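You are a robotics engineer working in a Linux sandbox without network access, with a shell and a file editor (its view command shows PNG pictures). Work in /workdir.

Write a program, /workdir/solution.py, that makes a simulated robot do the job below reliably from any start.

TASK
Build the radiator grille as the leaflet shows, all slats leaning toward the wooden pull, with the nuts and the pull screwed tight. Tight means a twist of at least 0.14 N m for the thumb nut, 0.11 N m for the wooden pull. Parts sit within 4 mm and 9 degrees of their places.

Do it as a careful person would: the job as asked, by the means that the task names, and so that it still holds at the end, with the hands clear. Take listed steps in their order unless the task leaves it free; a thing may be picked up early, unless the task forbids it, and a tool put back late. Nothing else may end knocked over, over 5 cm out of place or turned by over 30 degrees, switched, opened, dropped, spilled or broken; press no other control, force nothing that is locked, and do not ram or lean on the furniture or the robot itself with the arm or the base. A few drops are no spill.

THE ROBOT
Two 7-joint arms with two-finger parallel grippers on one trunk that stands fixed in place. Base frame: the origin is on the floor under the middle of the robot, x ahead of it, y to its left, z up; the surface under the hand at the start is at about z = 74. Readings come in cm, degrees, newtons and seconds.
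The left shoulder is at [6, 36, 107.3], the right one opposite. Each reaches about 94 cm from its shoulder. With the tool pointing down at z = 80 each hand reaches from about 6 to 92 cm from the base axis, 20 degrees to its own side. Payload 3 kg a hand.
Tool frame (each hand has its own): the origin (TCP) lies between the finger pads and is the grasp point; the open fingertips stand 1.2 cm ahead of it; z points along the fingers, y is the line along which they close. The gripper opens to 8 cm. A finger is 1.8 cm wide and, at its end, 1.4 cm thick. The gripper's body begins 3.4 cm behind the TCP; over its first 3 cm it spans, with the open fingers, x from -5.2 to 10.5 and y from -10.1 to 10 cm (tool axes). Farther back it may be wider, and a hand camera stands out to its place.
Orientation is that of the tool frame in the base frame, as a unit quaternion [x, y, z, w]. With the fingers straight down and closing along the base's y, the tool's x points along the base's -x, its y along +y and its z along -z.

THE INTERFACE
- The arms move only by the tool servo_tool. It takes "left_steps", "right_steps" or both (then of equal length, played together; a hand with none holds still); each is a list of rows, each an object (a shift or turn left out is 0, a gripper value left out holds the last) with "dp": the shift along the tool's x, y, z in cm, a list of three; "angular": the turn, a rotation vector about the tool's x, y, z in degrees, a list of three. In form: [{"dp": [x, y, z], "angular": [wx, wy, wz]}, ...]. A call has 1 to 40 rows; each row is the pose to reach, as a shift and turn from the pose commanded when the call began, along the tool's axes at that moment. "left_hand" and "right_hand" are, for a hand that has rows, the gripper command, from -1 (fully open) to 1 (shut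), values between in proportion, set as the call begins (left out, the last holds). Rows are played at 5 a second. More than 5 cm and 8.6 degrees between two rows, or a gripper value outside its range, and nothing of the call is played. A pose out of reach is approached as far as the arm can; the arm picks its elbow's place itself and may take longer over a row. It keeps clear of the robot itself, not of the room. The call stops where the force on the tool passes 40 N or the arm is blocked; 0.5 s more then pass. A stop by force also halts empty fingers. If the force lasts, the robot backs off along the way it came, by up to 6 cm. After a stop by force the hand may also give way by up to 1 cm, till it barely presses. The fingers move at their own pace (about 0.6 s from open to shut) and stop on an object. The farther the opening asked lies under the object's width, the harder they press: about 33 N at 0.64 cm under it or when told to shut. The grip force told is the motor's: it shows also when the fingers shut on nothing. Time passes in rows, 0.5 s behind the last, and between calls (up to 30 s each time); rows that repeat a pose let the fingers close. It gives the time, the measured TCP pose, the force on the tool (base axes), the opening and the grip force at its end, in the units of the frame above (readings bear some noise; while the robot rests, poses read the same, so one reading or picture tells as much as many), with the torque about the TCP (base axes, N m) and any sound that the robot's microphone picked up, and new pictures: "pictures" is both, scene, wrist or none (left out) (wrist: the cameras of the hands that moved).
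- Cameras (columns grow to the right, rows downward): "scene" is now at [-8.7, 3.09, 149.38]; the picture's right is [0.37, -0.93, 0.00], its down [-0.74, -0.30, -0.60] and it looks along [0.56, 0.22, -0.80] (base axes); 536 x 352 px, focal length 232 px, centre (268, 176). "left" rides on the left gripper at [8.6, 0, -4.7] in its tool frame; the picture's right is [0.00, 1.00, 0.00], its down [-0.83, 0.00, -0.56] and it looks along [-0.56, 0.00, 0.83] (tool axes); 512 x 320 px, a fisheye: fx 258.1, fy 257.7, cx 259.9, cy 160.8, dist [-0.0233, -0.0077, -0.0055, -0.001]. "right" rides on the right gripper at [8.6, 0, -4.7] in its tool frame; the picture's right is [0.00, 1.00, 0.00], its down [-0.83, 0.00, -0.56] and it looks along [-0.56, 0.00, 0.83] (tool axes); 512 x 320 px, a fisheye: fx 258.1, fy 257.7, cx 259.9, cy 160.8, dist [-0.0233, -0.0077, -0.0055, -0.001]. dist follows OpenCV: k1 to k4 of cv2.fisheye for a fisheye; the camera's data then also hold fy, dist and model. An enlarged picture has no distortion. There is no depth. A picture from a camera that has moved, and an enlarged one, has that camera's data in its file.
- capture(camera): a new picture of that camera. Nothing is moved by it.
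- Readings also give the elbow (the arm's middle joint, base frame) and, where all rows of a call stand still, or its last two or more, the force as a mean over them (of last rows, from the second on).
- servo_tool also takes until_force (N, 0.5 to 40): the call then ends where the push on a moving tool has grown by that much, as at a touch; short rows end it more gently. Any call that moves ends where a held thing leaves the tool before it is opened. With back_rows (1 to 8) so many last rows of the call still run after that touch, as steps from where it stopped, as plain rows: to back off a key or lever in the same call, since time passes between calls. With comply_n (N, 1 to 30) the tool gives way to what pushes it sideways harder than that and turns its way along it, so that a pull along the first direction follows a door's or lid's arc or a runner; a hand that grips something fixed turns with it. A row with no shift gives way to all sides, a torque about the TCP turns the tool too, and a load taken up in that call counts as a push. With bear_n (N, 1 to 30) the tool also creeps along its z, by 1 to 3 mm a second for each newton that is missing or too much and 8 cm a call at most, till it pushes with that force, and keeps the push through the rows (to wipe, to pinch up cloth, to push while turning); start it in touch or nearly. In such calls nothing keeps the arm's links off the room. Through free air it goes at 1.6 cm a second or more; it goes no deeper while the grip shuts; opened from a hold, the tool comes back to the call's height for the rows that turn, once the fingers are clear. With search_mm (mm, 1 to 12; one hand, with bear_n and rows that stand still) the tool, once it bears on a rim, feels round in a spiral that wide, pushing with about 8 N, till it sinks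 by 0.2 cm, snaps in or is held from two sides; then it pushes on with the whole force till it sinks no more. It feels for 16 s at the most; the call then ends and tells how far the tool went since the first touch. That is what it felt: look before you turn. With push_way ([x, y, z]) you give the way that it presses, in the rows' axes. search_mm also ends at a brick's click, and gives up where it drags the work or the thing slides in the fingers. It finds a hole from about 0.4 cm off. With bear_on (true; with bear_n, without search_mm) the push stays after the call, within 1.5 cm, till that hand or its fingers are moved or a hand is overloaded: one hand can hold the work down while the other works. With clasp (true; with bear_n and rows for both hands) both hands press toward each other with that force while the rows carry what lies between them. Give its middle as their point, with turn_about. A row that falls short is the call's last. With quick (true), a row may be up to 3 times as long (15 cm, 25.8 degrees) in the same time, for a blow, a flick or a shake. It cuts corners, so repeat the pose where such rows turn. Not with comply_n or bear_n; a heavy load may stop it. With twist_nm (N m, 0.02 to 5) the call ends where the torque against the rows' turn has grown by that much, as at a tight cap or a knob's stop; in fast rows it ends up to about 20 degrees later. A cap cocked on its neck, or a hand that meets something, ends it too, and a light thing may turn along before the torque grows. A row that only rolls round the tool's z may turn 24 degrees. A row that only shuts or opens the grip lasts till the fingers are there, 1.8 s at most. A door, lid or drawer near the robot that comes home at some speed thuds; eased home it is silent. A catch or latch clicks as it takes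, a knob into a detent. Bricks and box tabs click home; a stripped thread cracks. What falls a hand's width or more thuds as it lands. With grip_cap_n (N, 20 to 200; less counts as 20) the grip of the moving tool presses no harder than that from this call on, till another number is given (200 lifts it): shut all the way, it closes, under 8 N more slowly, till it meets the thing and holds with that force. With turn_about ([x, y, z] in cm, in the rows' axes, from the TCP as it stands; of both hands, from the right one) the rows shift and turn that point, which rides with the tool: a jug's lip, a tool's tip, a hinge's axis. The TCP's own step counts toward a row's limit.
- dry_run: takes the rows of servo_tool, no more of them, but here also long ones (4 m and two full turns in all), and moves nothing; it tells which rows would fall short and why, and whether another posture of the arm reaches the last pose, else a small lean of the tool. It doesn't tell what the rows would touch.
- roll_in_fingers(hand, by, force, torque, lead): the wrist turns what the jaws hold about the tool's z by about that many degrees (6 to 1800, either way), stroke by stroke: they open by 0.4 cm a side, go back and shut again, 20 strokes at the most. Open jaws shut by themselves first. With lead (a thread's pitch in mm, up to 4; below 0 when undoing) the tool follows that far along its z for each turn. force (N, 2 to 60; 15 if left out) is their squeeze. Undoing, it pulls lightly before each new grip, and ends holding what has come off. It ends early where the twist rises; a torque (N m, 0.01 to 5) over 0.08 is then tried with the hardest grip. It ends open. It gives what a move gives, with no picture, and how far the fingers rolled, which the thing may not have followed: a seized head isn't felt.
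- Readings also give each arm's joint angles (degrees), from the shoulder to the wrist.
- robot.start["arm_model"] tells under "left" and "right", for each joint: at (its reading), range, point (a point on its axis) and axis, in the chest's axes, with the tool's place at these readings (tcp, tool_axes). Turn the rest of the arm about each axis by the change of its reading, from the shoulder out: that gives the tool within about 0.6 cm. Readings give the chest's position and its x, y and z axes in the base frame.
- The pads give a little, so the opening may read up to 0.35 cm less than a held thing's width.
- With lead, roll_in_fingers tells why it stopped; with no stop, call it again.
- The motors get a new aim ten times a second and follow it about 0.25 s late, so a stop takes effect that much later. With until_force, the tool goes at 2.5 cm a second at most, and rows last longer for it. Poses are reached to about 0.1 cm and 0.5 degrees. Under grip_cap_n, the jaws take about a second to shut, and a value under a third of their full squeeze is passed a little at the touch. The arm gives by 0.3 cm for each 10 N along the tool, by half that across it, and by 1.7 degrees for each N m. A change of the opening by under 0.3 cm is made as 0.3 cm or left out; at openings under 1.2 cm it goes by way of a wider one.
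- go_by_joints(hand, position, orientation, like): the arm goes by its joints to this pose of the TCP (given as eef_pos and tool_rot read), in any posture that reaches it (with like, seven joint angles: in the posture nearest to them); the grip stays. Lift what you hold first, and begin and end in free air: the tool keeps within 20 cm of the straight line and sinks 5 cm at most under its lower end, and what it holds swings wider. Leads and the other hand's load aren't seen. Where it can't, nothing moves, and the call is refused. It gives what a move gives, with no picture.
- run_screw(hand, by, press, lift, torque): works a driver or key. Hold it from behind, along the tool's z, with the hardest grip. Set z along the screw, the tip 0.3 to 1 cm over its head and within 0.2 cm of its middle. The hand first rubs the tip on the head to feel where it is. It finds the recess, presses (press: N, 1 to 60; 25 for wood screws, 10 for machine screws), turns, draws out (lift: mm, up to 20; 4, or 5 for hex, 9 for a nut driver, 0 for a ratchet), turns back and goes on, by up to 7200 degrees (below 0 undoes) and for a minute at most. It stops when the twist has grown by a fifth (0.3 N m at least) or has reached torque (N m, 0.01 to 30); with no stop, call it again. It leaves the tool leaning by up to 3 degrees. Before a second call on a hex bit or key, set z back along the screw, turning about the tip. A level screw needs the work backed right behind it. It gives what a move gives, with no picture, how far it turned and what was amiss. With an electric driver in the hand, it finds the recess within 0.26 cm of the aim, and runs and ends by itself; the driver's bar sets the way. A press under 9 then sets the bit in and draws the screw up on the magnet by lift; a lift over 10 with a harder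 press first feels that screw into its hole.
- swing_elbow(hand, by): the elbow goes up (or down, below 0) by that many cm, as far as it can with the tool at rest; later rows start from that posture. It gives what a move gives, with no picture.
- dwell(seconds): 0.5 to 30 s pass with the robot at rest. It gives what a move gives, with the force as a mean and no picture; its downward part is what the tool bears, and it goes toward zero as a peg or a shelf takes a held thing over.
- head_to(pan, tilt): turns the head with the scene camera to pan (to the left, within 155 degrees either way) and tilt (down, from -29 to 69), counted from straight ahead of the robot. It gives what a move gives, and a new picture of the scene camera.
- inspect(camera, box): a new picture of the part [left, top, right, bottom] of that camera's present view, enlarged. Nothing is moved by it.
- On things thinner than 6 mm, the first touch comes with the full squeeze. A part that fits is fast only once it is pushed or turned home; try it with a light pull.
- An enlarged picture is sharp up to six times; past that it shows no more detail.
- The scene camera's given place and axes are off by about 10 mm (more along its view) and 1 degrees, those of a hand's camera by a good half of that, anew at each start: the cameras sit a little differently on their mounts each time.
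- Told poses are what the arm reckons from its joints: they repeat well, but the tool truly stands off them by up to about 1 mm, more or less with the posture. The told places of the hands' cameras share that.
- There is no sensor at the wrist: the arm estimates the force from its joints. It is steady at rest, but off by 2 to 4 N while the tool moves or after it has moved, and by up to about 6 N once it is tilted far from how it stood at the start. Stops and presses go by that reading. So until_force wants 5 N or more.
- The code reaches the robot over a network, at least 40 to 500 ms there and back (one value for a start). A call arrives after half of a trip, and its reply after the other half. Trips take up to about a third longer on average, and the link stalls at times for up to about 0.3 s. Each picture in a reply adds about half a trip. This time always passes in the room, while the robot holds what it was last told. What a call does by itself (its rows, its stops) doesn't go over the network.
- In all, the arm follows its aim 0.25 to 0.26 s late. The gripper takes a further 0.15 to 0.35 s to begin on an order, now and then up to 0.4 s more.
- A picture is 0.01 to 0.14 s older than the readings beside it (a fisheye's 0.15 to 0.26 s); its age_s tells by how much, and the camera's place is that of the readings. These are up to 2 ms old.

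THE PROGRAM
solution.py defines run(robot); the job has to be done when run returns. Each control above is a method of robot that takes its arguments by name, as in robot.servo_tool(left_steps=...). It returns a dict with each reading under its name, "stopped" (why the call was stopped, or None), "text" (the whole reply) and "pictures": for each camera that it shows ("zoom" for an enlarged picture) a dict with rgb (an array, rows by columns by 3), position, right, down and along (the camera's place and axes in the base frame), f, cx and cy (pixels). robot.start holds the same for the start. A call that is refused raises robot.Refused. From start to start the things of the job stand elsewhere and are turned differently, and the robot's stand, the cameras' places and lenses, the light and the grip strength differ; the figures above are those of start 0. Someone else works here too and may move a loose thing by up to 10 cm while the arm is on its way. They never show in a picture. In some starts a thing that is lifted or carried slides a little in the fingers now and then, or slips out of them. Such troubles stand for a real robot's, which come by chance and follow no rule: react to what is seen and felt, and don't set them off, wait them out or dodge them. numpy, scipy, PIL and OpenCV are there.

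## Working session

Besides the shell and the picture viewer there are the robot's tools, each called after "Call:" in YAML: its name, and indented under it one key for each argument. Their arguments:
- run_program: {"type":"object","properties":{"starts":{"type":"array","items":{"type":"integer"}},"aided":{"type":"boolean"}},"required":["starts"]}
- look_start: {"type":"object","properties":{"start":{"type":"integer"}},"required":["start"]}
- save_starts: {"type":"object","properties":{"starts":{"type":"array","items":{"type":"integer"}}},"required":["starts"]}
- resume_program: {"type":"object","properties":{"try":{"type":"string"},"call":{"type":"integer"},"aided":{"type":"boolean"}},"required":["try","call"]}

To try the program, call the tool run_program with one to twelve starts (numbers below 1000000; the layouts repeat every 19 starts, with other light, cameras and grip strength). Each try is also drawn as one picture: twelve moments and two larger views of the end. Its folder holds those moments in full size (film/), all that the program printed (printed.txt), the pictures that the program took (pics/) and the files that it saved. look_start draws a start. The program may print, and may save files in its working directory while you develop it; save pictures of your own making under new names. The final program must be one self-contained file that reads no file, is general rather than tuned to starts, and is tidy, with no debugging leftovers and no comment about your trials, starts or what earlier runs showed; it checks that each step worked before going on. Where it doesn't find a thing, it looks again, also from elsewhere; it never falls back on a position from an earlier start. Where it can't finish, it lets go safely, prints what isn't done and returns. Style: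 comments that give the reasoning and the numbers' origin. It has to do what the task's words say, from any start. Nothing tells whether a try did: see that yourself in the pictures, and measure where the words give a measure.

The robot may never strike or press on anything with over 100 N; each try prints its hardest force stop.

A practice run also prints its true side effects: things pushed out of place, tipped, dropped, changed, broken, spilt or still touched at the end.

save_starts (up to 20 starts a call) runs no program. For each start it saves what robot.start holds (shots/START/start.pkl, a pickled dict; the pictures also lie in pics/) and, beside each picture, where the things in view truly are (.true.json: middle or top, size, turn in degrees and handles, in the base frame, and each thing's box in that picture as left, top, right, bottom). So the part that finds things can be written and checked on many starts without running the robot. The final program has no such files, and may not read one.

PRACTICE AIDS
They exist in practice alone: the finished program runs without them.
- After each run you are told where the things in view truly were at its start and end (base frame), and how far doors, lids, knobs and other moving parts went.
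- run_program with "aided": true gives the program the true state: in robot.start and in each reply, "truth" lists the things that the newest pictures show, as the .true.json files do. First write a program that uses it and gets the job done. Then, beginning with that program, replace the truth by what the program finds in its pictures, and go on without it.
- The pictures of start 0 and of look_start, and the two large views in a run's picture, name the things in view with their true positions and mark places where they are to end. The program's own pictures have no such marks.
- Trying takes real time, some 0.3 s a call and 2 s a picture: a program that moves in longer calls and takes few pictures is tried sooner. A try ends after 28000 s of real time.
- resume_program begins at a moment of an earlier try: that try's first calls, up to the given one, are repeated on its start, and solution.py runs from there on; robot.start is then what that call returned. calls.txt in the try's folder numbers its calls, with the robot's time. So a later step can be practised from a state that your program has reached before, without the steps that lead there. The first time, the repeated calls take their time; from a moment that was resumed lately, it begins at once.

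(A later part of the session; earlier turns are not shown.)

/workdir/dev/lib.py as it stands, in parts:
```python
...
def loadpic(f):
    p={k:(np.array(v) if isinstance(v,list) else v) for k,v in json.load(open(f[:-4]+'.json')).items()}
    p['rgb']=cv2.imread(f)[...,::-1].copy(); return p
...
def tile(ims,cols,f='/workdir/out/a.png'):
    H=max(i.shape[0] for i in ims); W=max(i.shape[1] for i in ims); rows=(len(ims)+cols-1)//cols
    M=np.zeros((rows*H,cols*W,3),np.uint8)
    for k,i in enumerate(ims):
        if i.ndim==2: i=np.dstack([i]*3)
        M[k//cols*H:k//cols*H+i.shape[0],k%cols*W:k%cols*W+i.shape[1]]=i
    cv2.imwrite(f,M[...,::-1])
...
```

```bash
cd /workdir/dev; cat src/40_bench.py src/50_skills.py src/90_debug.py
```

```text
# ----------------------------------------------------------------------------------------------
# What lies where
# ----------------------------------------------------------------------------------------------

AREA = ((18, -40), (92, 78))   # the part of the bench that is searched: about what the arms can reach
KIT = {"strip": 2, "rail": 2, "slat": SLOTS, "pull": 1, "nut": 4}
SURE = 0.45                    # true sightings score above this, false ones below
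CLUTTER_TOP = 3.5              # the other things on the bench (tea boxes, card) are no higher


def around(point, reach):
    return point[:2] - reach, point[:2] + reach


def corners_of(things, margin=0.0):
    """The corners of the things' bounding boxes."""
    boxes = [(thing.pose, thing.shape.bounds[0] - margin, thing.shape.bounds[1] + margin) for thing in things]
    return np.vstack([pose.at(list(product(*zip(low, high)))) for pose, low, high in boxes])


def hand_boxes(opening):
    """Boxes round fingertips, fingers, body and camera in the tool's axes, drawn out backward along the way in."""
    boxes = [((-5.2, -10.1, -30), (3.2, 10.1, -PALM)), ((6.5, -2, -30), (10.5, 2, -PALM))]
    for front, thickness in ((TIP, 1.45), (0.2, 1.7), (-0.9, 2.3)):
        boxes += [((-0.9, opening / 2, -30), (0.9, opening / 2 + thickness, front)),
                  ((-0.9, -opening / 2 - thickness, -30), (0.9, -opening / 2, front))]
    return np.array(boxes)


class Bench:
    def __init__(self, body):
        self.body = body
        self.frame = None
        self.loose, self.fitted = [], []      # the parts that wait, and those in the grille
        self.leaflets, self.holders = [], []
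        self.clutter = np.zeros((0, 3))       # points on whatever else stands on the bench

    @property
    def things(self):
        return [self.frame, *self.fitted, *self.loose, *self.leaflets, *self.holders]

    def others(self, *these):
        return [thing for thing in self.things if thing not in these]

    def waiting(self, name):
        return [thing for thing in self.loose if thing.name == name]

    def overview(self):
        """The bench from the head, in four enlarged parts, with both arms out of the way."""
        for arm in self.body.arms:
            arm.park()
        return [self.body.look(list(product(xs, ys, (TABLE, TABLE + 3))))
                for xs in ((16, 56), (52, 94)) for ys in ((-40, 21), (17, 80))]

    def get_bearings(self):
        """Finds the frame and the room, and learns on the frame how the three cameras truly sit."""
        body = self.body
        for arm in body.right, body.left:
            arm.park()
        body.aim_head(14, 50)
        views = self.overview()
        self.frame = self.sight_frame(views, AREA)
        self.map_room(views)
        self.calibrate(body.left)
        self.calibrate(body.right)
        views = self.overview()
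        align(views[:1], [self.sight_frame(views, AREA).pose], Group([self.frame], FIXED + 1e-6))
        share, = fit(views, [Group([self.frame], FIXED)], mounts=[body.mount], reaches=ROUGH)
        log("scene share", share, body.mount.pose.p, np.degrees(Pose().step_to(body.mount.pose)[3:]))  #DBG
        if share < 0.7:
            raise Trouble("the head's camera and the hands' don't agree on the frame")
        self.map_room(views)
        self.take_stock(views)

    def sight_frame(self, views, area):
        """The frame as these views show it, turned the same way round as it was last seen."""
        found = sightings("frame", views, area, [], 1)
        if not found or found[0].sureness < SURE:
            raise Trouble("the frame isn't to be seen")
        frame, = found
        if self.frame is not None and abs(wrap(frame.pose.yaw - self.frame.pose.yaw)) > 90:
            frame.pose = frame.pose.turned(Z, 180)
        return frame

    def map_room(self, views):
        views, room = [self.body.whole["scene"], *views], self.body.room
        room.front, room.left = bench_edges(views, ((10, -40), (92, 90)))
        self.leaflets = find_leaflets(views)
        room.leaflets = [(leaflet.pose, *leaflet.shape.bounds) for leaflet in self.leaflets]
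        log("room", room.front, room.left, [(l.pose.p[:2], round(l.pose.yaw)) for l in self.leaflets])  #DBG

    def calibrate(self, arm):
        """Only with the right mount do views from different sides put the frame in one place."""
        frame, views, poses = self.frame, [], []
        frame.pose = flat(*frame.pose.p[:2], TABLE, frame.pose.yaw)
        outward = heading(frame.pose.p - arm.chain.points[0])
        for swing, pitch, along in ((0, 20, 0), (-55, 10, 4), (-25, 0, -5), (25, 25, 5), (60, 10, -4)):
            target = frame.pose.at((along, 0, FRAME_BED))
            arm.travel(arm.viewpoint(target, 27, outward + swing, pitch))
            views.append(arm.look(corners_of([frame], 2)))
            poses.append(self.sight_frame(views[-1:], around(frame.pose.p, 40)).pose)
        align(views, poses, Group([frame], ON_TABLE + 1e-6))
        share, = fit(views, [Group([frame], ON_TABLE)], mounts=[arm.mount], reaches=ROUGH)
        log(arm.side, "share", share, "mount", arm.mount.pose.p, np.degrees(Pose().step_to(arm.mount.pose)[3:]), "frame", frame.pose.p, frame.pose.yaw)  #DBG
        if share < 0.7:
            raise Trouble(f"the {arm.side} camera's views of the frame don't agree")
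        # The pull's stud is grey; at the other end the same spot shows red wood.
        spots = [frame.pose.at([(end * PULL_STUD_X, 0, FRAME_BED + z) for z in (0.2, 0.4, 0.6)]) for end in (1, -1)]
        redness = [np.median([tint(view.colours(view.project(spot)[None]))[..., 1] for view in views
                              if view.sees(spot).all()]) for spot in spots]
        log("stud redness", np.array(redness))  #DBG
        if redness[0] > redness[1]:
            frame.pose = frame.pose.turned(Z, 180)
        arm.park()

    def take_stock(self, views):
        """Finds the parts that are still to be fitted. Each kind found explains away a part of the picture."""
        self.loose = []
        for name, count in KIT.items():
            wanted = count - sum(thing.name == name for thing in self.fitted)
            found = [thing for thing in sightings(name, views, AREA, self.things, wanted) if thing.sureness > SURE]
            self.loose += found
            log(name, [(t.pose.p[:2].round(1).tolist(), round(t.pose.yaw), round(float(t.sureness), 2)) for t in found])  #DBG
            holder = {"strip": "stand", "slat": "rack"}.get(name)
            if holder and len(found) > 1 and all(known.name != holder for known in self.holders):
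                middle = np.mean([thing.pose.p for thing in found], 0)
                self.holders.append(part(holder, flat(*middle[:2], TABLE, found[0].pose.yaw)))
        plan = Map(views, TABLE, AREA)
        strange = plan.seen & ~plan.bare & ~plan.cover(self.things, 1.5)
        strange = cv2.morphologyEx(strange.astype(np.uint8), cv2.MORPH_OPEN, np.ones((7, 7))) > 0
        points = plan.points[::3, ::3][strange[::3, ::3]]
        self.clutter = points[points[:, 0] > self.body.room.front + 1] + CLUTTER_TOP * Z

    def clearance(self, pose, opening, ignore=()):
        """The least distance from the hand at a pose, and on its way in along its z, to anything on the bench."""
        points = [self.clutter, *(thing.pose.at(thing.shape.points) for thing in self.others(*ignore))]
        points = pose.local(np.vstack(points))
        points = points[np.abs(points[:, :2]).max(1) < 14]
        boxes = hand_boxes(opening)
        gaps = [box_distance(points, low, high).min(initial=3) for low, high in boxes]
        outline = pose.at([corner for low, high in boxes for corner in product(*zip(low, high))])
        return min(*gaps, outline[:, 2].min() - TABLE, self.body.room.gaps(outline, 0).min())


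# ----------------------------------------------------------------------------------------------
# Taking parts and putting them in their places
# ----------------------------------------------------------------------------------------------

WIDTH = {"rail": 2.2, "strip": 2.2, "slat": 0.6, "nut": 2.2, "pull": 2.8}     # between the fingers
OPENING = {"rail": 2.9, "strip": 3.0, "slat": 1.4, "nut": 3.2, "pull": 3.8}   # to go round the part
SYMMETRY = {"rail": 360, "strip": 180, "slat": 180, "nut": 30, "pull": 30}    # degrees to a like pose
TOUCH = 7.0   # N; the force reading is off by up to 4 N while the tool moves
# How a part may shift in the fingers: along the pads and about the line between them.
IN_HAND = np.array([0.5, 0.05, 0.3, 0.005, 0.05, 0.01])


def grips(places, height, yaws=(0,)):
    """Tool poses in a part's axes: from above, at these places along it."""
    return [flat(x, 0, height, yaw) @ Pose(R=DOWN) for x in places for yaw in yaws]


class Fitter:
    def __init__(self, robot):
        self.body = Body(robot)
        self.bench = Bench(self.body)

    def effort(self, arm, pose, thing):
        """How awkward it is to bring the open hand down to a pose; infinite where it can't be done."""
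        room = self.bench.clearance(pose, OPENING[thing.name], [thing])
        return arm.plan([above(pose), pose])[1] + 10 * max(0.0, 0.5 - room) + (100 if room < 0 else 0)

    def choose(self, things, holds, seats):
        """The easiest (arm, thing, grip, seat) for bringing one of some things to one of some seats in the frame."""
        name, choices = things[0].name, []
        turns = [flat(0, 0, 0, yaw) for yaw in range(0, 360, SYMMETRY[name])]
        for arm, grip in product(self.body.arms, holds):
            take, thing, pose = least((self.effort(arm, thing.pose @ same @ grip, thing), thing, thing.pose @ same)
                                      for thing, same in product(things, turns))
            if take < np.inf:
                put, seat = least((self.effort(arm, self.bench.frame.pose @ seat @ same @ grip, thing), seat @ same)
                                  for seat, same in product(seats, turns))
                choices.append((take + put, arm, thing, pose, grip, seat))
        cost, *best = least([*choices, (np.inf,)])
        if cost == np.inf:
            raise Trouble(f"neither hand reaches both a {name} and its place")
        arm, thing, thing.pose, grip, seat = best
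        log("choose", arm.side, name, thing.pose.p, "grip", grip.p, round((thing.pose @ grip).yaw), "seat", seat.p, round((self.bench.frame.pose @ seat @ grip).yaw), "cost", cost)  #DBG
        return arm, thing, grip, seat

    def take(self, arm, thing, grip):
        bench = self.bench
        arm.other.park()
        arm.travel(above(thing.pose @ grip).moved(x=2), thing.pose @ grip)
        arm.set_opening(OPENING[thing.name])
        before = thing.pose  #DBG
        share, = fit([arm.look(corners_of([thing], 2))], [Group([thing], ON_TABLE)], bench.others(thing), reaches=ROUGH)
        log("take share", share, thing.pose.p, thing.pose.yaw, "moved", np.array(before.apart(thing.pose)))  #DBG
        if share < 0.55:
            raise Trouble(f"the {thing.name} isn't where it was seen")
        target = thing.pose @ grip
        arm.slide(target.moved(z=-2.5))
        if arm.feel(target, TOUCH) > 0.3:
            raise Trouble(f"the fingers met something on the way down to the {thing.name}")
        arm.set_opening(0)
        arm.load, arm.hold = thing, grip.inverse()
        self.check_load(arm)
        arm.rise()
        self.check_load(arm)

    def look_at_work(self, arm):
        """One picture shows both the grille and the part in the fingers, so the camera's own errors cancel."""
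        bench, thing = self.bench, arm.load
        self.check_load(arm)
        grille = Group([bench.frame, *bench.fitted], ON_TABLE)
        before, held = bench.frame.pose, arm.hold  #DBG
        arm.body.settle()
        view = arm.look()
        shares = fit([view], [grille, Group([thing], IN_HAND, arm.pose)], bench.things, reaches=ROUGH)
        arm.hold = arm.pose.inverse() @ thing.pose
        log("work", np.array(shares), "frame moved", bench.frame.pose.p - before.p, bench.frame.pose.yaw - before.yaw, "slid", held.step_to(arm.hold)[:3], np.degrees(held.step_to(arm.hold)[3:]))  #DBG
        return shares

    def wiggle(self, arm, reach):
        """Feels round in a small spiral with a light push: the arm gives 0.15 cm for 5 N."""
        start = arm.aim.moved(z=0.15)
        angles = np.arange(1, 21) * np.pi / 4
        radii = np.linspace(0.08, reach, len(angles))
        arm.servo([*(start.moved(r * np.cos(a), r * np.sin(a)).turned(Z, 2 * reach * np.sin(0.6 * a))
                     for r, a in zip(radii, angles)), start])

    def check_load(self, arm):
        thing = arm.load
        if abs(arm.opening - WIDTH[thing.name] + 0.15) > 0.3:
            raise Trouble(f"the fingers stand at {arm.opening} cm: the {thing.name} isn't held as it should be")

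    def let_go(self, arm):
        thing, arm.load = arm.load, None
        arm.set_opening(OPENING[thing.name])
        arm.slide(arm.aim.moved(z=-3))
        return thing

    def confirm(self, arm, thing, seat):
        bench = self.bench
        arm.slide(above(arm.aim).moved(x=2))
        thing.pose = bench.frame.pose @ seat
        share, = fit([arm.look()], [Group([thing], FREE / 10)], bench.others(thing))
        log("confirm", share, (bench.frame.pose @ seat).step_to(thing.pose))  #DBG
        bench.loose.remove(thing)
        bench.fitted.append(thing)

    def free_seats(self, seats):
        taken = self.bench.frame.pose.local([thing.pose.p for thing in self.bench.fitted] or np.zeros((0, 3)))
        return [seat for seat in seats if (np.linalg.norm(taken - seat.p, axis=1) > 0.6).all()]

    def fit_bar(self, name, height, holds):
        bench = self.bench
        seats = self.free_seats([flat(0, side * STUD_Y, height) for side in (-1, 1)])
        arm, bar, grip, seat = self.choose(bench.waiting(name), holds, seats)
        self.take(arm, bar, grip)
        goal = bench.frame.pose @ seat @ grip
        arm.travel(above(goal), goal)
        self.look_at_work(arm)
        goal = bench.frame.pose @ seat @ arm.hold.inverse()
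        over = STUD_TOP - height
        arm.slide(goal.shifted((over + 0.6) * Z))
        # The holes are 2 mm wider than the studs, and can catch on a stud's tip or where its thread ends.
        goal = goal.shifted(0.1 * Z)
        for attempt in range(6):
            short = arm.feel(goal, TOUCH, 0.5 if attempt else 0.3)
            log("short", short)  #DBG
            if short < 0.15:
                break
            self.wiggle(arm, 0.2 + 0.04 * attempt)
        else:
            raise Trouble(f"the {name} stays {short:.1f} cm above its place")
        self.let_go(arm)
        self.confirm(arm, bar, seat)

    def fit_rail(self):
        self.fit_bar("rail", FRAME_BED, grips([-0.9], RAIL_HEIGHT, (0, 180)))

    def fit_strip(self):
        self.fit_bar("strip", FRAME_BED + RAIL_HEIGHT, grips([0], TIP + 0.15))

    def fit_slat(self, k):
        bench = self.bench
        middle = Pose((slot_middle(k, 1.74), 0, FRAME_BED + 1.74), turn(Y, LEAN))
        seats = [middle.turned(Z, 90).moved(z=-SLAT_HEIGHT / 2)]
        arm, slat, grip, seat = self.choose(bench.waiting("slat"), grips([-1], SLAT_HEIGHT), seats)
        self.take(arm, slat, grip)
        goal = bench.frame.pose @ seat @ grip
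        arm.travel(goal.moved(z=-10), goal)
        self.look_at_work(arm)
        goal = bench.frame.pose @ seat @ arm.hold.inverse()
        early = next((d for d in np.arange(0.1, 2.0, 0.1) if bench.clearance(goal.moved(z=-d), OPENING["slat"], [slat]) > 0.3), 2.0)
        arm.slide(goal.moved(z=-3.4))
        short = arm.feel(goal.moved(z=-early), TOUCH, 0.3)
        log("early", early, "short", short)  #DBG
        self.let_go(arm)
        self.confirm(arm, slat, seat)
def dump(B, name):  #DBG
    import io  #DBG
    class P(pickle.Pickler):  #DBG
        def persistent_id(self, o):  #DBG
            if o is B.body.robot: return ('robot',)  #DBG
            if isinstance(o, Shape):  #DBG
                for k, v in SHAPES.items():  #DBG
                    if v is o: return ('shape', k)  #DBG
            if isinstance(o, type) and globals().get(o.__name__) is o: return ('class', o.__name__)  #DBG
            if isinstance(o, np.ndarray) and o.ndim == 3 and o.size > 100000: return ('image', o.shape)  #DBG
    with open(name, 'wb') as f: P(f, 2).dump(B)  #DBG
def undump(f, robot):  #DBG
    class U(pickle.Unpickler):  #DBG
        def persistent_load(self, k):  #DBG
            return robot if k[0] == 'robot' else SHAPES[k[1]] if k[0] == 'shape' else globals()[k[1]] if k[0] == 'class' else np.zeros(k[1], np.float32)  #DBG
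    return U(f).load()  #DBG
def resume(robot, path):  #DBG
    F = undump(open(path, 'rb'), robot)  #DBG
    F.body.call('dwell', seconds=0.5)  #DBG
    return F  #DBG
```

```bash
cd /workdir/dev; cat t5.py; echo ------; cat t6.py; echo ------; cat lib.py; echo ------; cat build.py; echo -----; cat truth.py; echo ----; cat sv.py; echo ----; cat svtest.py
```

```text
def run(robot):
    import time,traceback
    t0=time.time()
    F=Fitter(robot)
    try:
        F.bench.get_bearings()
        dump(F,'s0.pkl'); print({n:len(F.bench.waiting(n)) for n in KIT})
        for k in range(2): F.fit_rail()
        dump(F,'s1.pkl')
        for k in range(2): F.fit_slat(k)
        dump(F,'s2.pkl')
    except Trouble as e:
        print('TROUBLE',F.body.clock,e); log('TROUBLE',e); dump(F,'trouble.pkl')
        for a in F.body.arms: a.look()
    print('real',round(t0%10000),round(time.time()-t0))
------
def run(robot):
    F=resume(robot,'/workdir/runs/017_start3/s2.pkl'); B=F.bench
    for k in range(2): F.fit_strip()
    dump(F,'s3.pkl')
    seats=[flat(e*STUD_X,s*STUD_Y,5.2) for e in (-1,1) for s in (-1,1)]
    arm,nut,grip,seat=F.choose(B.waiting('nut'),grips([0],TIP+0.1),seats)
    F.take(arm,nut,grip)
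    goal=B.frame.pose@seat@grip
    arm.travel(above(goal),goal)
    F.look_at_work(arm)
    arm.look(arm.pose.at([(-2,-2,0),(2,2,0),(0,0,8)]))
    goal=B.frame.pose@seat@arm.hold.inverse()
    arm.slide(goal.shifted(1.6*Z))
    arm.look(arm.pose.at([(-2,-2,0),(2,2,0),(0,0,3)]))
    log('short',arm.feel(goal,5,0.12))
    arm.look(arm.pose.at([(-2,-2,0),(2,2,0),(0,0,3)]))
    dump(F,'s4.pkl')
    for k in range(1):
        r=F.body.call('roll_in_fingers',hand=arm.side,by=720,force=15,torque=0.2,lead=1.0)
        print(r['text'])
    arm.look(arm.pose.at([(-2,-2,0),(2,2,0),(0,0,3)]))
------
import glob, json, pickle, os
_src=''.join(open(f).read() for f in sorted(glob.glob('/workdir/dev/src/*.py')))
open('/tmp/_all.py','w').write(_src)
exec(compile(_src,'/tmp/_all.py','exec'))
np.set_printoptions(precision=3,suppress=True,linewidth=170)
def loadpic(f):
    p={k:(np.array(v) if isinstance(v,list) else v) for k,v in json.load(open(f[:-4]+'.json')).items()}
    p['rgb']=cv2.imread(f)[...,::-1].copy(); return p
def overlay(view,things,sc=2,gain=1.0,others=(),rot=False):
    im=(255*np.clip(view.rgb*gain/255.,0,1)**0.7).astype(np.uint8)
    im=cv2.resize(im,None,fx=sc,fy=sc,interpolation=cv2.INTER_CUBIC)
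    for t in things:
        e=Edges(view,t,[o for o in (*things,*others) if o is not t])
        if not len(e.points): continue
        px=view.project(t.pose.at(e.points))
        for u in (px+0.5)*sc-0.5:
            cv2.circle(im,(int(round(u[0]*8)),int(round(u[1]*8))),6,(0,255,255),-1,cv2.LINE_AA,3)
    return im[::-1,::-1].copy() if rot else im
def plane(view,pose,ur,vr,s,gain=1,grid=1):
    us=np.arange(ur[0],ur[1]-1e-6,1/s); vs=np.arange(vr[1],vr[0]+1e-6,-1/s)
    P=np.stack([*np.meshgrid(us,vs),np.zeros((len(vs),len(us)))],-1)
    im=cv2.remap(view.rgb,view.project(pose.at(P)).astype(np.float32),None,cv2.INTER_CUBIC)
    im=(255*np.clip(im/255.*gain,0,1)**0.7).astype(np.uint8).copy()
    if grid:
        for u in np.arange(np.ceil(ur[0]/grid)*grid,ur[1],grid):
            x=int(round((u-ur[0])*s)); cv2.line(im,(x,0),(x,8),(255,255,0),1); cv2.putText(im,'%g'%u,(x+1,20),0,0.4,(255,255,0),1)
            for v in np.arange(np.ceil(vr[0]/grid)*grid,vr[1],grid):
                y=int(round((vr[1]-v)*s)); cv2.circle(im,(x,y),1,(0,255,255),-1)
        for v in np.arange(np.ceil(vr[0]/grid)*grid,vr[1],grid):
            y=int(round((vr[1]-v)*s)); cv2.putText(im,'%g'%v,(1,y),0,0.4,(255,255,0),1)
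    return im
def tile(ims,cols,f='/workdir/out/a.png'):
    H=max(i.shape[0] for i in ims); W=max(i.shape[1] for i in ims); rows=(len(ims)+cols-1)//cols
    M=np.zeros((rows*H,cols*W,3),np.uint8)
    for k,i in enumerate(ims):
        if i.ndim==2: i=np.dstack([i]*3)
        M[k//cols*H:k//cols*H+i.shape[0],k%cols*W:k%cols*W+i.shape[1]]=i
    cv2.imwrite(f,M[...,::-1])
class Rb: pass
def state(path):
    return undump(open(path,'rb'),Rb())
def runpics(run):
    return sorted(glob.glob(f'/workdir/runs/{run}/pics/*.png'))
def plot(B,f='/workdir/out/a.png',s=8):
    im=np.full((80*s,125*s,3),255,np.uint8)
    def dots(p,c,r):
        for x,y in p[:,:2]: cv2.circle(im,(int((80-y)*s),int((95-x)*s)),r,c,-1)
    dots(B.clutter,(0,0,255),2)
    for t in B.things: dots(t.pose.at(t.shape.points) if len(t.shape.points) else corners_of([t]),(0,0,0),0)
    cv2.imwrite(f,im)
------
import sys,glob,re
# build.py [extra.py] : src + optional test main;  --final strips the debug lines
final='--final' in sys.argv; extra=[a for a in sys.argv[1:] if not a.startswith('--')]
src=''.join(open(f).read() for f in sorted(glob.glob('/workdir/dev/src/*.py')))
for f in extra: src+='\n\n'+open(f).read()
if final: src=''.join(l for l in src.splitlines(True) if not l.rstrip().endswith('#DBG'))
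open('/workdir/solution.py','w').write(src.rstrip()+'\n')
compile(src,'solution.py','exec')
-----
from lib import *
def truth(s):
    T={}
    for c in ('scene','left','right'):
        for t in json.load(open(f'/workdir/shots/{s}/pics/000_{c}.true.json'))['things']: T[(t['name'],tuple(t['centre']))]=t
    out={}
    for t in T.values():
        n={'grille frame':'frame','slotted rail':'rail','cover strip':'strip','louvre slat':'slat'}[t['name']]
        out.setdefault(n,[]).append(flat(t['centre'][0],t['centre'][1],t['foot_top_z'][0],t['yaw']+(90 if n=='slat' else 0)))
    return out
----
from truth import *
class Rb: pass
def mkview(t,m,bl=()):
    rgb,p,R,f,c=t
    return View(dict(rgb=rgb,position=p,right=R[:,0],down=R[:,1],along=R[:,2],f=f[0],cx=c[0],cy=c[1]),m,bl)
def load(s):
    D=pickle.load(open(glob.glob(f'/workdir/runs/01[34]_start{s}/survey.pkl')[0],'rb'))
    r=Rb(); r.start=pickle.load(open(f'/workdir/shots/{s%19}/start.pkl','rb'))
    B=Body(r)
    for a,q in zip(B.arms,D['q']): a.joints=q
    V=[mkview(t,B.mount,[a.balls() for a in B.arms]) for t in D['tiles']]
    return B,V[0],V[1:]
----
import sys,time; sys.path.insert(0,'/workdir/dev')
from sv import *
AREA=((18,-40),(92,78))
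for s in map(int,sys.argv[1:]):
    B,W,V=load(s); T=truth(s%19); t=time.time()
    p,R,B.mount.bench_tint=pickle.load(open(f'/workdir/out/sm{s}.pkl','rb')); B.mount.pose=Pose(p,R)
    tf=part('frame',T['frame'][0]); L=find_leaflets([W,*V])
    line='%d edges %s leaflets %s'%(s,np.round(bench_edges([W,*V],((10,-40),(92,90))),1),[(l.pose.p[:2].round(1).tolist(),round(l.pose.yaw),round(np.degrees(np.arccos(l.pose.R[2,2])))) for l in L])
    known=[tf,*L]
    for name,n in (('strip',2),('rail',2),('slat',11),('pull',1),('nut',4)):
        F=sightings(name,V,AREA,known,n+1); good=[];bad=[]
        for k,th in enumerate(F):
            ok=min([np.linalg.norm(th.pose.p-p.p) for p in T[name]])<0.7 and (name!='rail' or th.pose.yaw<0) if name in T else k<n
            (good if ok else bad).append(th)
        su=[t_.sureness for t_ in good]
        line+='\n    %s %d %.2f..%.2f'%(name,len(good),min(su+[9]),max(su+[0]))+''.join(' !%.2f@%s'%(t_.sureness,t_.pose.p[:2].round().astype(int)) for t_ in bad if t_.sureness>0.25)+''.join(' ?%.2f@%s'%(t_.sureness,t_.pose.p[:2].round().astype(int)) for t_ in good if t_.sureness<0.55)
        known+=good
    print(line.replace('\n   ',' |'),'%.0fs'%(time.time()-t))
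```

View /workdir/start0/pics/000_scene.png

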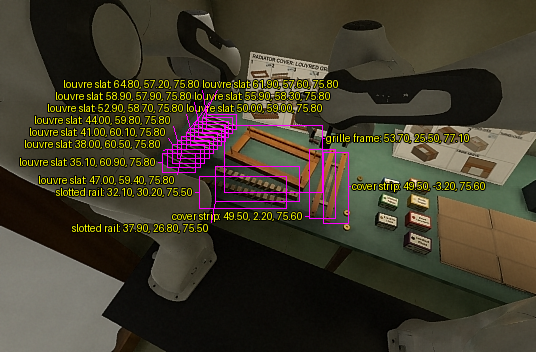

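```bash
cd /workdir/runs; for s in 1 2 5; do echo == $s; cat 022_start$s/log.txt | cut -c1-260; ls 022_start$s 022_start$s/pics | tr '\n' ' '; done
```

```text
== 1
room 31.0 65.0 [(array([ 83.02, -54.98]), 1), (array([80.85,  9.55]), -2)]
left share 0.96 mount [-0.05  0.18  0.43] [ 0.12  0.08 -0.54] frame [60.   16.59 74.  ] 85.54
stud redness [0.48 0.2 ]
TROUBLE the frame isn't to be seen
022_start1: calls.txt film film.png log.txt pics printed.txt solution.py trace.txt trouble.pkl  022_start1/pics: 000_left.json 000_left.png 000_right.json 000_right.png 000_scene.json 000_scene.png 003_scene.json 003_scene.png 005_zoom.json 005_zoom.png 006_zoom.json 006_zoom.png 007_zoom.json 007_zoom.png 008_zoom.json 008_zoom.png 012_zoom.json 012_zoom.png 016_zoom.json 016_zoom.png 019_zoom.json 019_zoom.png 023_zoom.json 023_zoom.png 027_zoom.json 027_zoom.png 032_zoom.json 032_zoom.png 033_left.json 033_left.png 034_right.json 034_right.png == 2
room 28.75 68.75 [(array([ 78.04, -49.16]), 1), (array([72.67, 23.7 ]), 0)]
left share 0.98 mount [0.25 0.04 0.13] [ 0.13  0.23 -0.12] frame [53.04 21.71 74.  ] 88.38
stud redness [0.4  0.12]
TROUBLE the frame isn't to be seen
022_start2: calls.txt film film.png log.txt pics printed.txt solution.py trace.txt trouble.pkl  022_start2/pics: 000_left.json 000_left.png 000_right.json 000_right.png 000_scene.json 000_scene.png 003_scene.json 003_scene.png 005_zoom.json 005_zoom.png 006_zoom.json 006_zoom.png 007_zoom.json 007_zoom.png 008_zoom.json 008_zoom.png 012_zoom.json 012_zoom.png 016_zoom.json 016_zoom.png 019_zoom.json 019_zoom.png 023_zoom.json 023_zoom.png 027_zoom.json 027_zoom.png 032_zoom.json 032_zoom.png 036_zoom.json 036_zoom.png 039_zoom.json 039_zoom.png 043_zoom.json 043_zoom.png 044_left.json 044_left.png 045_right.json 045_right.png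 == 5
room 26.5 58.25 [(array([ 74.33, -58.67]), -1), (array([75.04, -1.45]), 1)]
left share 0.97 mount [ 0.33 -0.25 -0.15] [ 0.57 -0.53 -0.09] frame [57.6  11.52 74.  ] 99.65
stud redness [0.19 0.46]
right share 0.95 mount [-0.36 -0.02 -0.5 ] [ 0.16  0.11 -0.21] frame [57.64 11.27 74.  ] 99.53
stud redness [0.34 0.41]
scene share 0.98 [ 0.11 -0.23 -0.86] [-0.35 -0.01 -0.55]
room 26.0 58.0 [(array([ 75.03, -59.12]), 0), (array([74.86, -1.55]), 2)]
strip [([49.8, -17.8], 1, 0.93), ([49.7, -12.4], 1, 0.9)]
rail [([39.9, 9.5], -89, 0.94), ([33.0, 15.7], -82, 0.94)]
slat [([49.8, 43.5], 83, 0.84), ([37.9, 45.1], 83, 0.83), ([46.8, 43.9], 83, 0.83), ([52.8, 43.1], 83, 0.81), ([64.7, 41.6], 83, 0.8), ([43.9, 44.3], 83, 0.79), ([61.7, 42.0], 83, 0.79), ([55.8, 42.7], 83, 0.79), ([58.7, 42.3], 83, 0.78), ([67.6, 41.2], 83, 0.
pull [([59.7, -30.7], 64, 0.84)]
nut [([53.3, -23.2], 4, 0.86), ([40.4, -25.8], 1, 0.82), ([69.5, -25.9], 1, 0.77), ([71.9, -30.6], 0, 0.77)]
choose right rail [33.05 15.73 74.  ] grip [-0.9  0.   3. ] 98 seat [ 0.  -7.4  1.4] -80 cost 3.89
take share 0.92 [32.95 15.75 74.  ] -82.23 moved [0.1  0.01]
   [servo_tool 82s] stopped in row 7 (right hand): the force on the tool passed its limit at 40 N (the readings are from after the stop); the commanded pose is now the measured one
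TROUBLE the fingers met something on the way down to the rail
022_start5: calls.txt film film.png log.txt pics printed.txt s0.pkl solution.py trace.txt trouble.pkl  022_start5/pics: 000_left.json 000_left.png 000_right.json 000_right.png 000_scene.json 000_scene.png 003_scene.json 003_scene.png 005_zoom.json 005_zoom.png 006_zoom.json 006_zoom.png 007_zoom.json 007_zoom.png 008_zoom.json 008_zoom.png 012_zoom.json 012_zoom.png 016_zoom.json 016_zoom.png 019_zoom.json 019_zoom.png 023_zoom.json 023_zoom.png 027_zoom.json 027_zoom.png 032_zoom.json 032_zoom.png 036_zoom.json 036_zoom.png 039_zoom.json 039_zoom.png 043_zoom.json 043_zoom.png 047_zoom.json 047_zoom.png 050_zoom.json 050_zoom.png 051_zoom.json 051_zoom.png 053_zoom.json 053_zoom.png 054_zoom.json 054_zoom.png 059_zoom.json 059_zoom.png 064_left.json 064_left.png 065_right.json 065_right.png 
```

```bash
cd /workdir/dev; cat > /tmp/v.py <<'E'
from lib import *
ims=[loadpic(f)['rgb'] for f in ['/workdir/runs/022_start1/pics/032_zoom.png','/workdir/runs/022_start2/pics/043_zoom.png','/workdir/runs/022_start5/pics/059_zoom.png','/workdir/runs/022_start5/pics/065_right.png']]
print([i.shape for i in ims])
tile([cv2.resize(i,(640,int(640*i.shape[0]/i.shape[1]))) for i in ims],2)
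E
PYTHONPATH=. python3 /tmp/v.py; tail -12 /workdir/runs/022_start5/trace.txt | cut -c1-220; tail -12 /workdir/runs/022_start5/calls.txt | cut -c1-200
```

```text
rail [([39.9, 9.5], -89, 0.94), ([33.0, 15.7], -82, 0.94)]
slat [([49.8, 43.5], 83, 0.84), ([37.9, 45.1], 83, 0.83), ([46.8, 43.9], 83, 0.83), ([52.8, 43.1], 83, 0.81), ([64.7, 41.6], 83, 0.8), ([43.9, 44.3], 83, 0.79), ([61.7, 42.0], 83, 0.79), ([55.8, 42.7], 83, 0.79), ([58.7,
pull [([59.7, -30.7], 64, 0.84)]
nut [([53.3, -23.2], 4, 0.86), ([40.4, -25.8], 1, 0.82), ([69.5, -25.9], 1, 0.77), ([71.9, -30.6], 0, 0.77)]
choose right rail [33.05 15.73 74.  ] grip [-0.9  0.   3. ] 98 seat [ 0.  -7.4  1.4] -80 cost 3.89
60 right travel [32.66 18.6  88.  ] cost 2.2713153475989487 [[  20.   35.   47.  113.  -35.   47. -191.]]
76    servo 1 [32.66 18.62 88.  ] err [ 0.    0.02 -0.  ] [-0.16 -0.01  0.23] F [ 0.1 -1.1  0. ] w 2.9 0.1
take share 0.92 [32.95 15.75 74.  ] -82.23 moved [0.1  0.01]
80    servo 5 [32.84 16.65 79.45] err [ 0.01  0.01 -0.05] [-0.16 -0.01  0.23] F [ 0.8 -0.6  0. ] w 2.9 0.1
   [servo_tool 82s] stopped in row 7 (right hand): the force on the tool passed its limit at 40 N (the readings are from after the stop); the commanded pose is now the measured one
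82    servo 10 [32.83 16.67 78.21] err [0.   0.03 1.21] [-0.08 -0.09  0.23] F [ 0.7 -0.2 -1.2] w 2.92 0.0
TROUBLE the fingers met something on the way down to the rail
43 60.9 s inspect
44 61.1 s inspect
45 61.4 s inspect
46 75.3 s go_by_joints
47 76.5 s servo_tool
48 77.7 s dwell
49 77.9 s inspect
50 79.9 s servo_tool
51 81.8 s servo_tool
52 83.0 s dwell
53 83.1 s capture
54 83.4 s captureTraceback (most recent call last):
  File "/tmp/v.py", line 1, in <module>
    from lib import *
  File "/workdir/dev/lib.py", line 4, in <module>
    exec(compile(_src,'/tmp/_all.py','exec'))
    ~~~~^^^^^^^^^^^^^^^^^^^^^^^^^^^^^^^^^^^^^
  File "/tmp/_all.py", line 3, in <module>
    import cv2
ModuleNotFoundError: No module named 'cv2'
```

View /workdir/out/a.png

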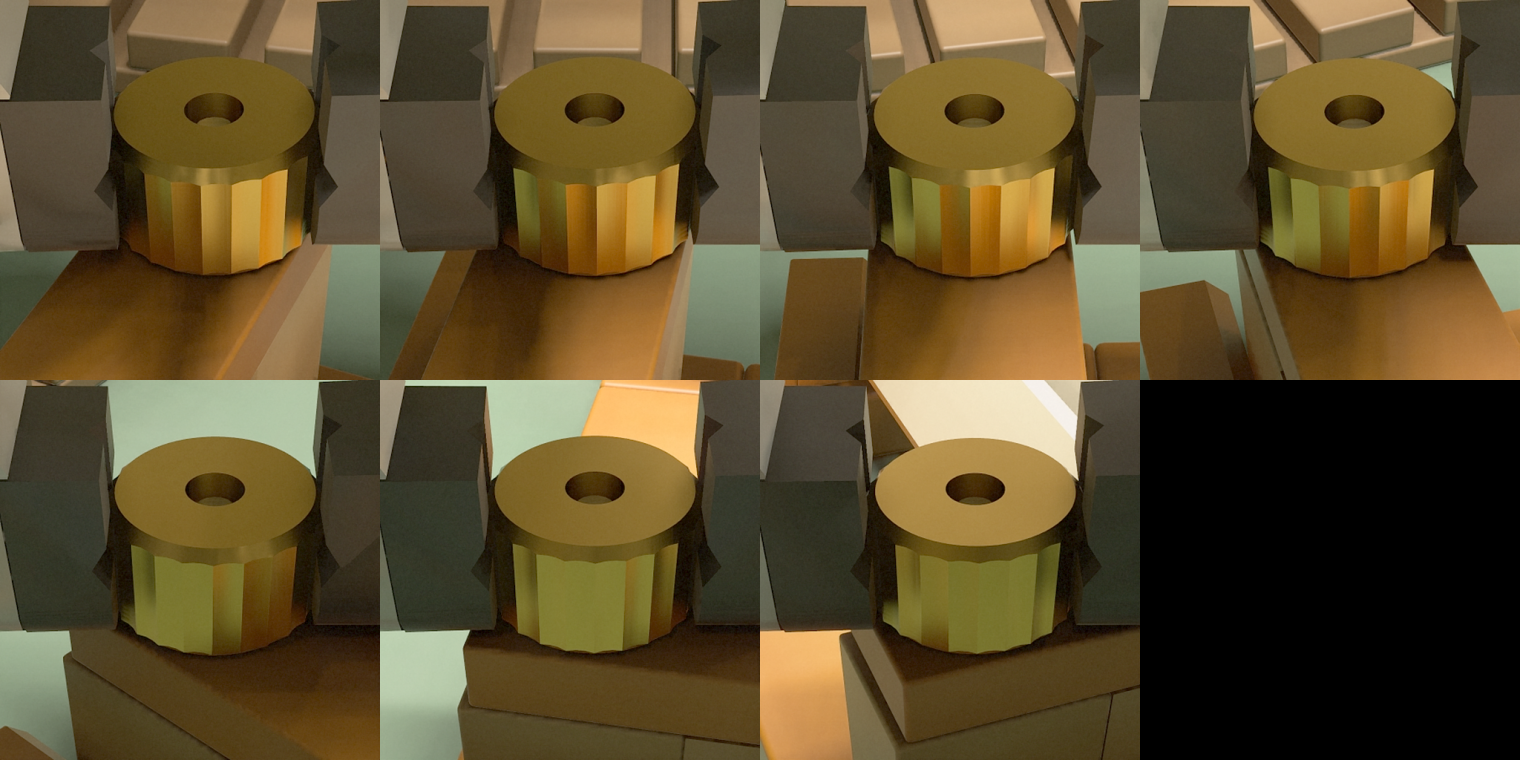

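```bash
cd /workdir/dev; echo $PYTHONPATH; cat > r <<'E'
#!/bin/bash
# run a snippet from stdin with lib loaded
cd /workdir/dev; { echo "from truth import *"; cat; } > /workdir/dev/_snip.py; python3 _snip.py "$@"
E
chmod +x r; ./r <<'E'
ims=[loadpic(f)['rgb'] for f in ['/workdir/runs/022_start1/pics/032_zoom.png','/workdir/runs/022_start2/pics/043_zoom.png','/workdir/runs/022_start5/pics/059_zoom.png','/workdir/runs/022_start5/pics/065_right.png']]
print([i.shape for i in ims])
tile([cv2.resize(i,(640,int(640*i.shape[0]/i.shape[1]))) for i in ims],2)
E
```

```text
[(512, 512, 3), (512, 512, 3), (512, 512, 3), (320, 512, 3)]
```

View /workdir/out/a.png

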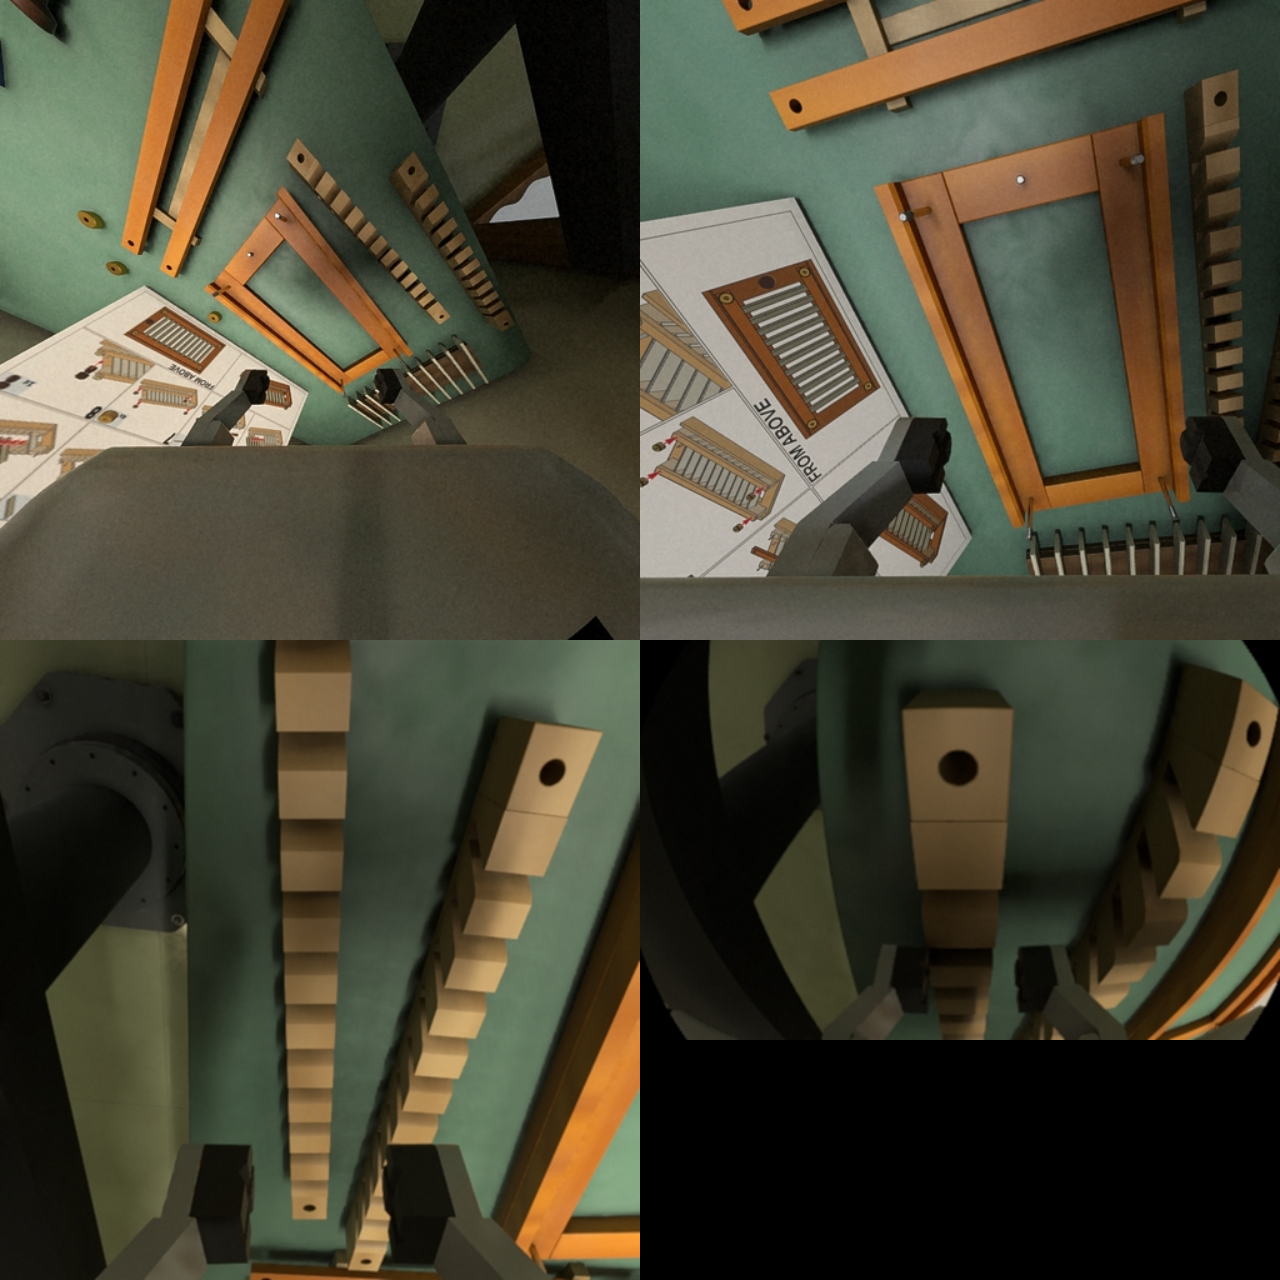

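```bash
cd /workdir/runs; for r in 018 019 020 021; do echo == $r; grep -v "^$" ${r}_start3/printed.txt | grep -v "left_\|chest\|head pan" | cut -c1-330 | head -24; done; grep -h "confirm\|work\|short" 017_start3/log.txt | head -24 | cut -c1-200
```

```text
== 018
choose left strip [ 50.39 -17.53  75.2 ] grip [0.   0.   1.35] 178 seat [ 0.  -7.4  4.4] 89 cost 1.58
left travel [ 48.39 -17.45  88.  ] cost 0.31 [[52. 36. -0. 96.  0. 48. 49.]]
   servo 1 [ 48.41 -17.45  88.01] err [ 0.02 -0.    0.01] [-0.11  0.12 -0.21] F [0.  0.5 1.3] w 3.02 0.0
take share 1.0 [ 50.28 -17.45  75.2 ] -2.14 moved (np.float64(0.13461218632288463), np.float64(0.2504338003678682))
   servo 5 [ 50.26 -17.49  79.04] err [-0.02 -0.04 -0.01] [-0.11  0.12  0.04] F [-2.1 -1.2  3.6] w 3.02 0.0
   servo 10 [ 50.29 -17.45  76.55] err [0.01 0.   0.  ] [-0.11  0.12  0.04] F [-2.3 -1.2  4.7] w 3.02 0.1
   servo 1 [ 50.28 -17.45  76.56] err [0.   0.   0.01] [-0.11  0.12  0.04] F [-2.3 -1.2  4.7] w 2.11 29.3
hold [ 0.   -0.01 -0.01 -0.   -0.    0.  ]
   servo 6 [ 50.28 -17.47  88.03] err [ 0.   -0.02  0.03] [-0.11  0.12  0.04] F [-0.6  0.2  1. ] w 2.11 28.7
left travel [47.83 12.32 88.  ] cost 0.94 [[ 28.   8.   2. 141.  -0.  31. -61.]]
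work [0.92 1.  ] frame moved [ 0.02  0.15 -0.  ] 0.22 slid [-0.    0.02  0.  ] [0.01 0.04 0.11]
   servo 4 [47.84 12.4  82.14] err [ 0.01 -0.04 -0.01] [-0.09 -0.21 -0.17] F [-1.2 -1.1  4.1] w 2.09 29.2
   servo 8 [47.86 12.42 80.93] err [ 0.03 -0.02 -0.02] [-0.09 -0.21 -0.17] F [ 0.3 -0.9  3.1] w 2.09 29.3
short 0.04
   servo 5 [47.85 12.45 79.84] err [ 0.02  0.01 -0.01] [-0.09 -0.21 -0.17] F [-0.8 -1.6  3.6] w 2.09 28.9
short 0.02
   servo 1 [47.85 12.46 79.85] err [0.02 0.02 0.  ] [-0.09 -0.21 -0.17] F [-0.7 -1.4  4.1] w 2.99 0.1
   servo 2 [47.87 12.43 82.8 ] err [ 0.04 -0.02 -0.05] [-0.09 -0.21 -0.17] F [-0.2 -1.   1.9] w 2.99 0.1
   servo 3 [47.82 14.44 87.99] err [-0.03 -0.01 -0.01] [-0.09 -0.21 -0.17] F [ 0.4 -1.6  0.1] w 2.99 0.0
confirm 0.94 [-0.03  0.01 -0.01 -0.   -0.    0.  ]
choose left strip [ 50.59 -12.14  75.2 ] grip [0.   0.   1.35] 178 seat [0.  7.4 4.4] 89 cost 6.71
left travel [ 48.59 -12.06  88.  ] cost 0.91 [[ 51.  30.  -2. 106.   2.  44.  45.]]
   servo 1 [ 48.56 -12.02  87.99] err [-0.03  0.04 -0.01] [-0.11  0.23 -0.1 ] F [-0.7  1.5  3. ] w 2.99 0.0
take share 1.0 [ 50.52 -12.04  75.2 ] -2.14 moved (np.float64(0.12653798204160907), np.float64(0.25338780193202715))
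== 019
515.7 [62.63, 12.21, 80.33] [-2.0, -1.3, 3.3] [-0.2, -0.12, -0.02] stopped in row 5 (left hand): the force on the tool changed by as much as was asked; the commanded pose now lies on the row's line, as far along as the tool got
521.3 [62.6, 12.19, 80.09] [-1.8, -0.3, 2.7] [-0.12, -0.14, 0.02] None
523.4 [62.62, 12.2, 79.79] [-2.1, 0.3, 4.3] [-0.38, -0.02, -0.15] None
524.6 [62.62, 12.2, 79.8] [-1.7, -0.2, 3.4] [-0.14, -0.04, -0.09] None
== 020
['clock: 662.7', 'right_eef_pos: [48.1, 28.49, 80.59]', 'right_tool_rot: [0.433, 0.901, -0.007, 0.0]', 'right_mean force: [0.9, -0.16, 3.14]', 'right_moment: [-0.16, 0.19, 0.11]', 'right_grip_width: 3.26', 'right_gripper_force: 0.2', 'right_joint angles: [61.1, 61.8, -6.9, 61.0, 6.9, 58.4, 105.5]', 'fingers rolled: 1040.0', 'str
['clock: 716.8', 'right_eef_pos: [48.02, 28.5, 80.5]', 'right_tool_rot: [0.915, -0.404, 0.002, 0.005]', 'right_mean force: [-1.35, 0.32, 1.65]', 'right_moment: [-0.06, -0.25, 0.08]', 'right_grip_width: 3.31', 'right_gripper_force: 0.1', 'right_joint angles: [43.8, 63.7, 22.1, 61.1, -23.3, 59.7, -66.0]', 'fingers rolled: 389.0', 
['clock: 732.1', 'right_eef_pos: [48.02, 28.45, 80.51]', 'right_tool_rot: [-0.564, 0.826, -0.004, -0.005]', 'right_mean force: [0.5, -1.5, 2.93]', 'right_moment: [0.1, 0.01, 0.1]', 'right_grip_width: 3.38', 'right_gripper_force: 0.1', 'right_joint angles: [49.5, 62.1, 12.2, 61.3, -12.9, 58.6, -6.5]', 'fingers rolled: 62.0', 'str
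== 021
134 ['clock: 662.7', 'right_eef_pos: [48.1, 28.52, 80.56]', 'right_mean force: [0.9, -0.16, 3.14]', 'right_moment: [-0.16, 0.19, 0.11]', 'right_grip_width: 3.26', 'right_gripper_force: 0.0', 'fingers rolled: 1040.0', 'strokes: 7']
290 ['clock: 719.9', 'right_eef_pos: [48.06, 28.44, 80.49]', 'right_mean force: [-0.92, -0.29, 3.31]', 'right_moment: [-0.09, -0.05, -0.06]', 'right_grip_width: 3.28', 'right_gripper_force: 0.1', 'fingers rolled: 463.0', 'strokes: 7', 'stopped: the twist at the wrist rose to the torque asked for']
free [(np.float64(-65.7), 0.0), (np.float64(-60.7), -0.01), (np.float64(-55.6), 0.16), (np.float64(-57.6), 0.08), (np.float64(-59.5), 0.11), (np.float64(-61.7), 0.16), (np.float64(-63.5), 0.07), (np.float64(-65.7), 0.02)]
301 ['clock: 729.6', 'right_eef_pos: [48.07, 28.42, 80.5]', 'right_mean force: [0.09, 0.2, 2.52]', 'right_moment: [-0.03, -0.13, 0.12]', 'right_grip_width: 2.05', 'right_gripper_force: 28.8', "right joints allow a turn about the tool's z of: [180.0, -170.0]"]
held [(np.float64(-66.7), 0.15), (np.float64(-68.1), 0.17), (np.float64(-69.6), 0.33), (np.float64(-71.0), 0.38), (np.float64(-72.8), 0.18), (np.float64(-74.2), 0.31), (np.float64(-75.5), 0.4), (np.float64(-77.3), 0.23), (np.float64(-78.6), 0.19), (np.float64(-80.2), 0.15), (np.float64(-81.7), 0.19), (np.float64(-83.2), 0.3), (n
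510 ['clock: 783.6', 'right_eef_pos: [48.12, 28.49, 80.52]', 'right_moment: [-0.34, -0.06, 0.15]', 'right_grip_width: 2.11', 'right_gripper_force: 29.4', "right joints allow a turn about the tool's z of: [40.0, -310.0]"]grep: 017_start3/log.txt: No such file or directory
```

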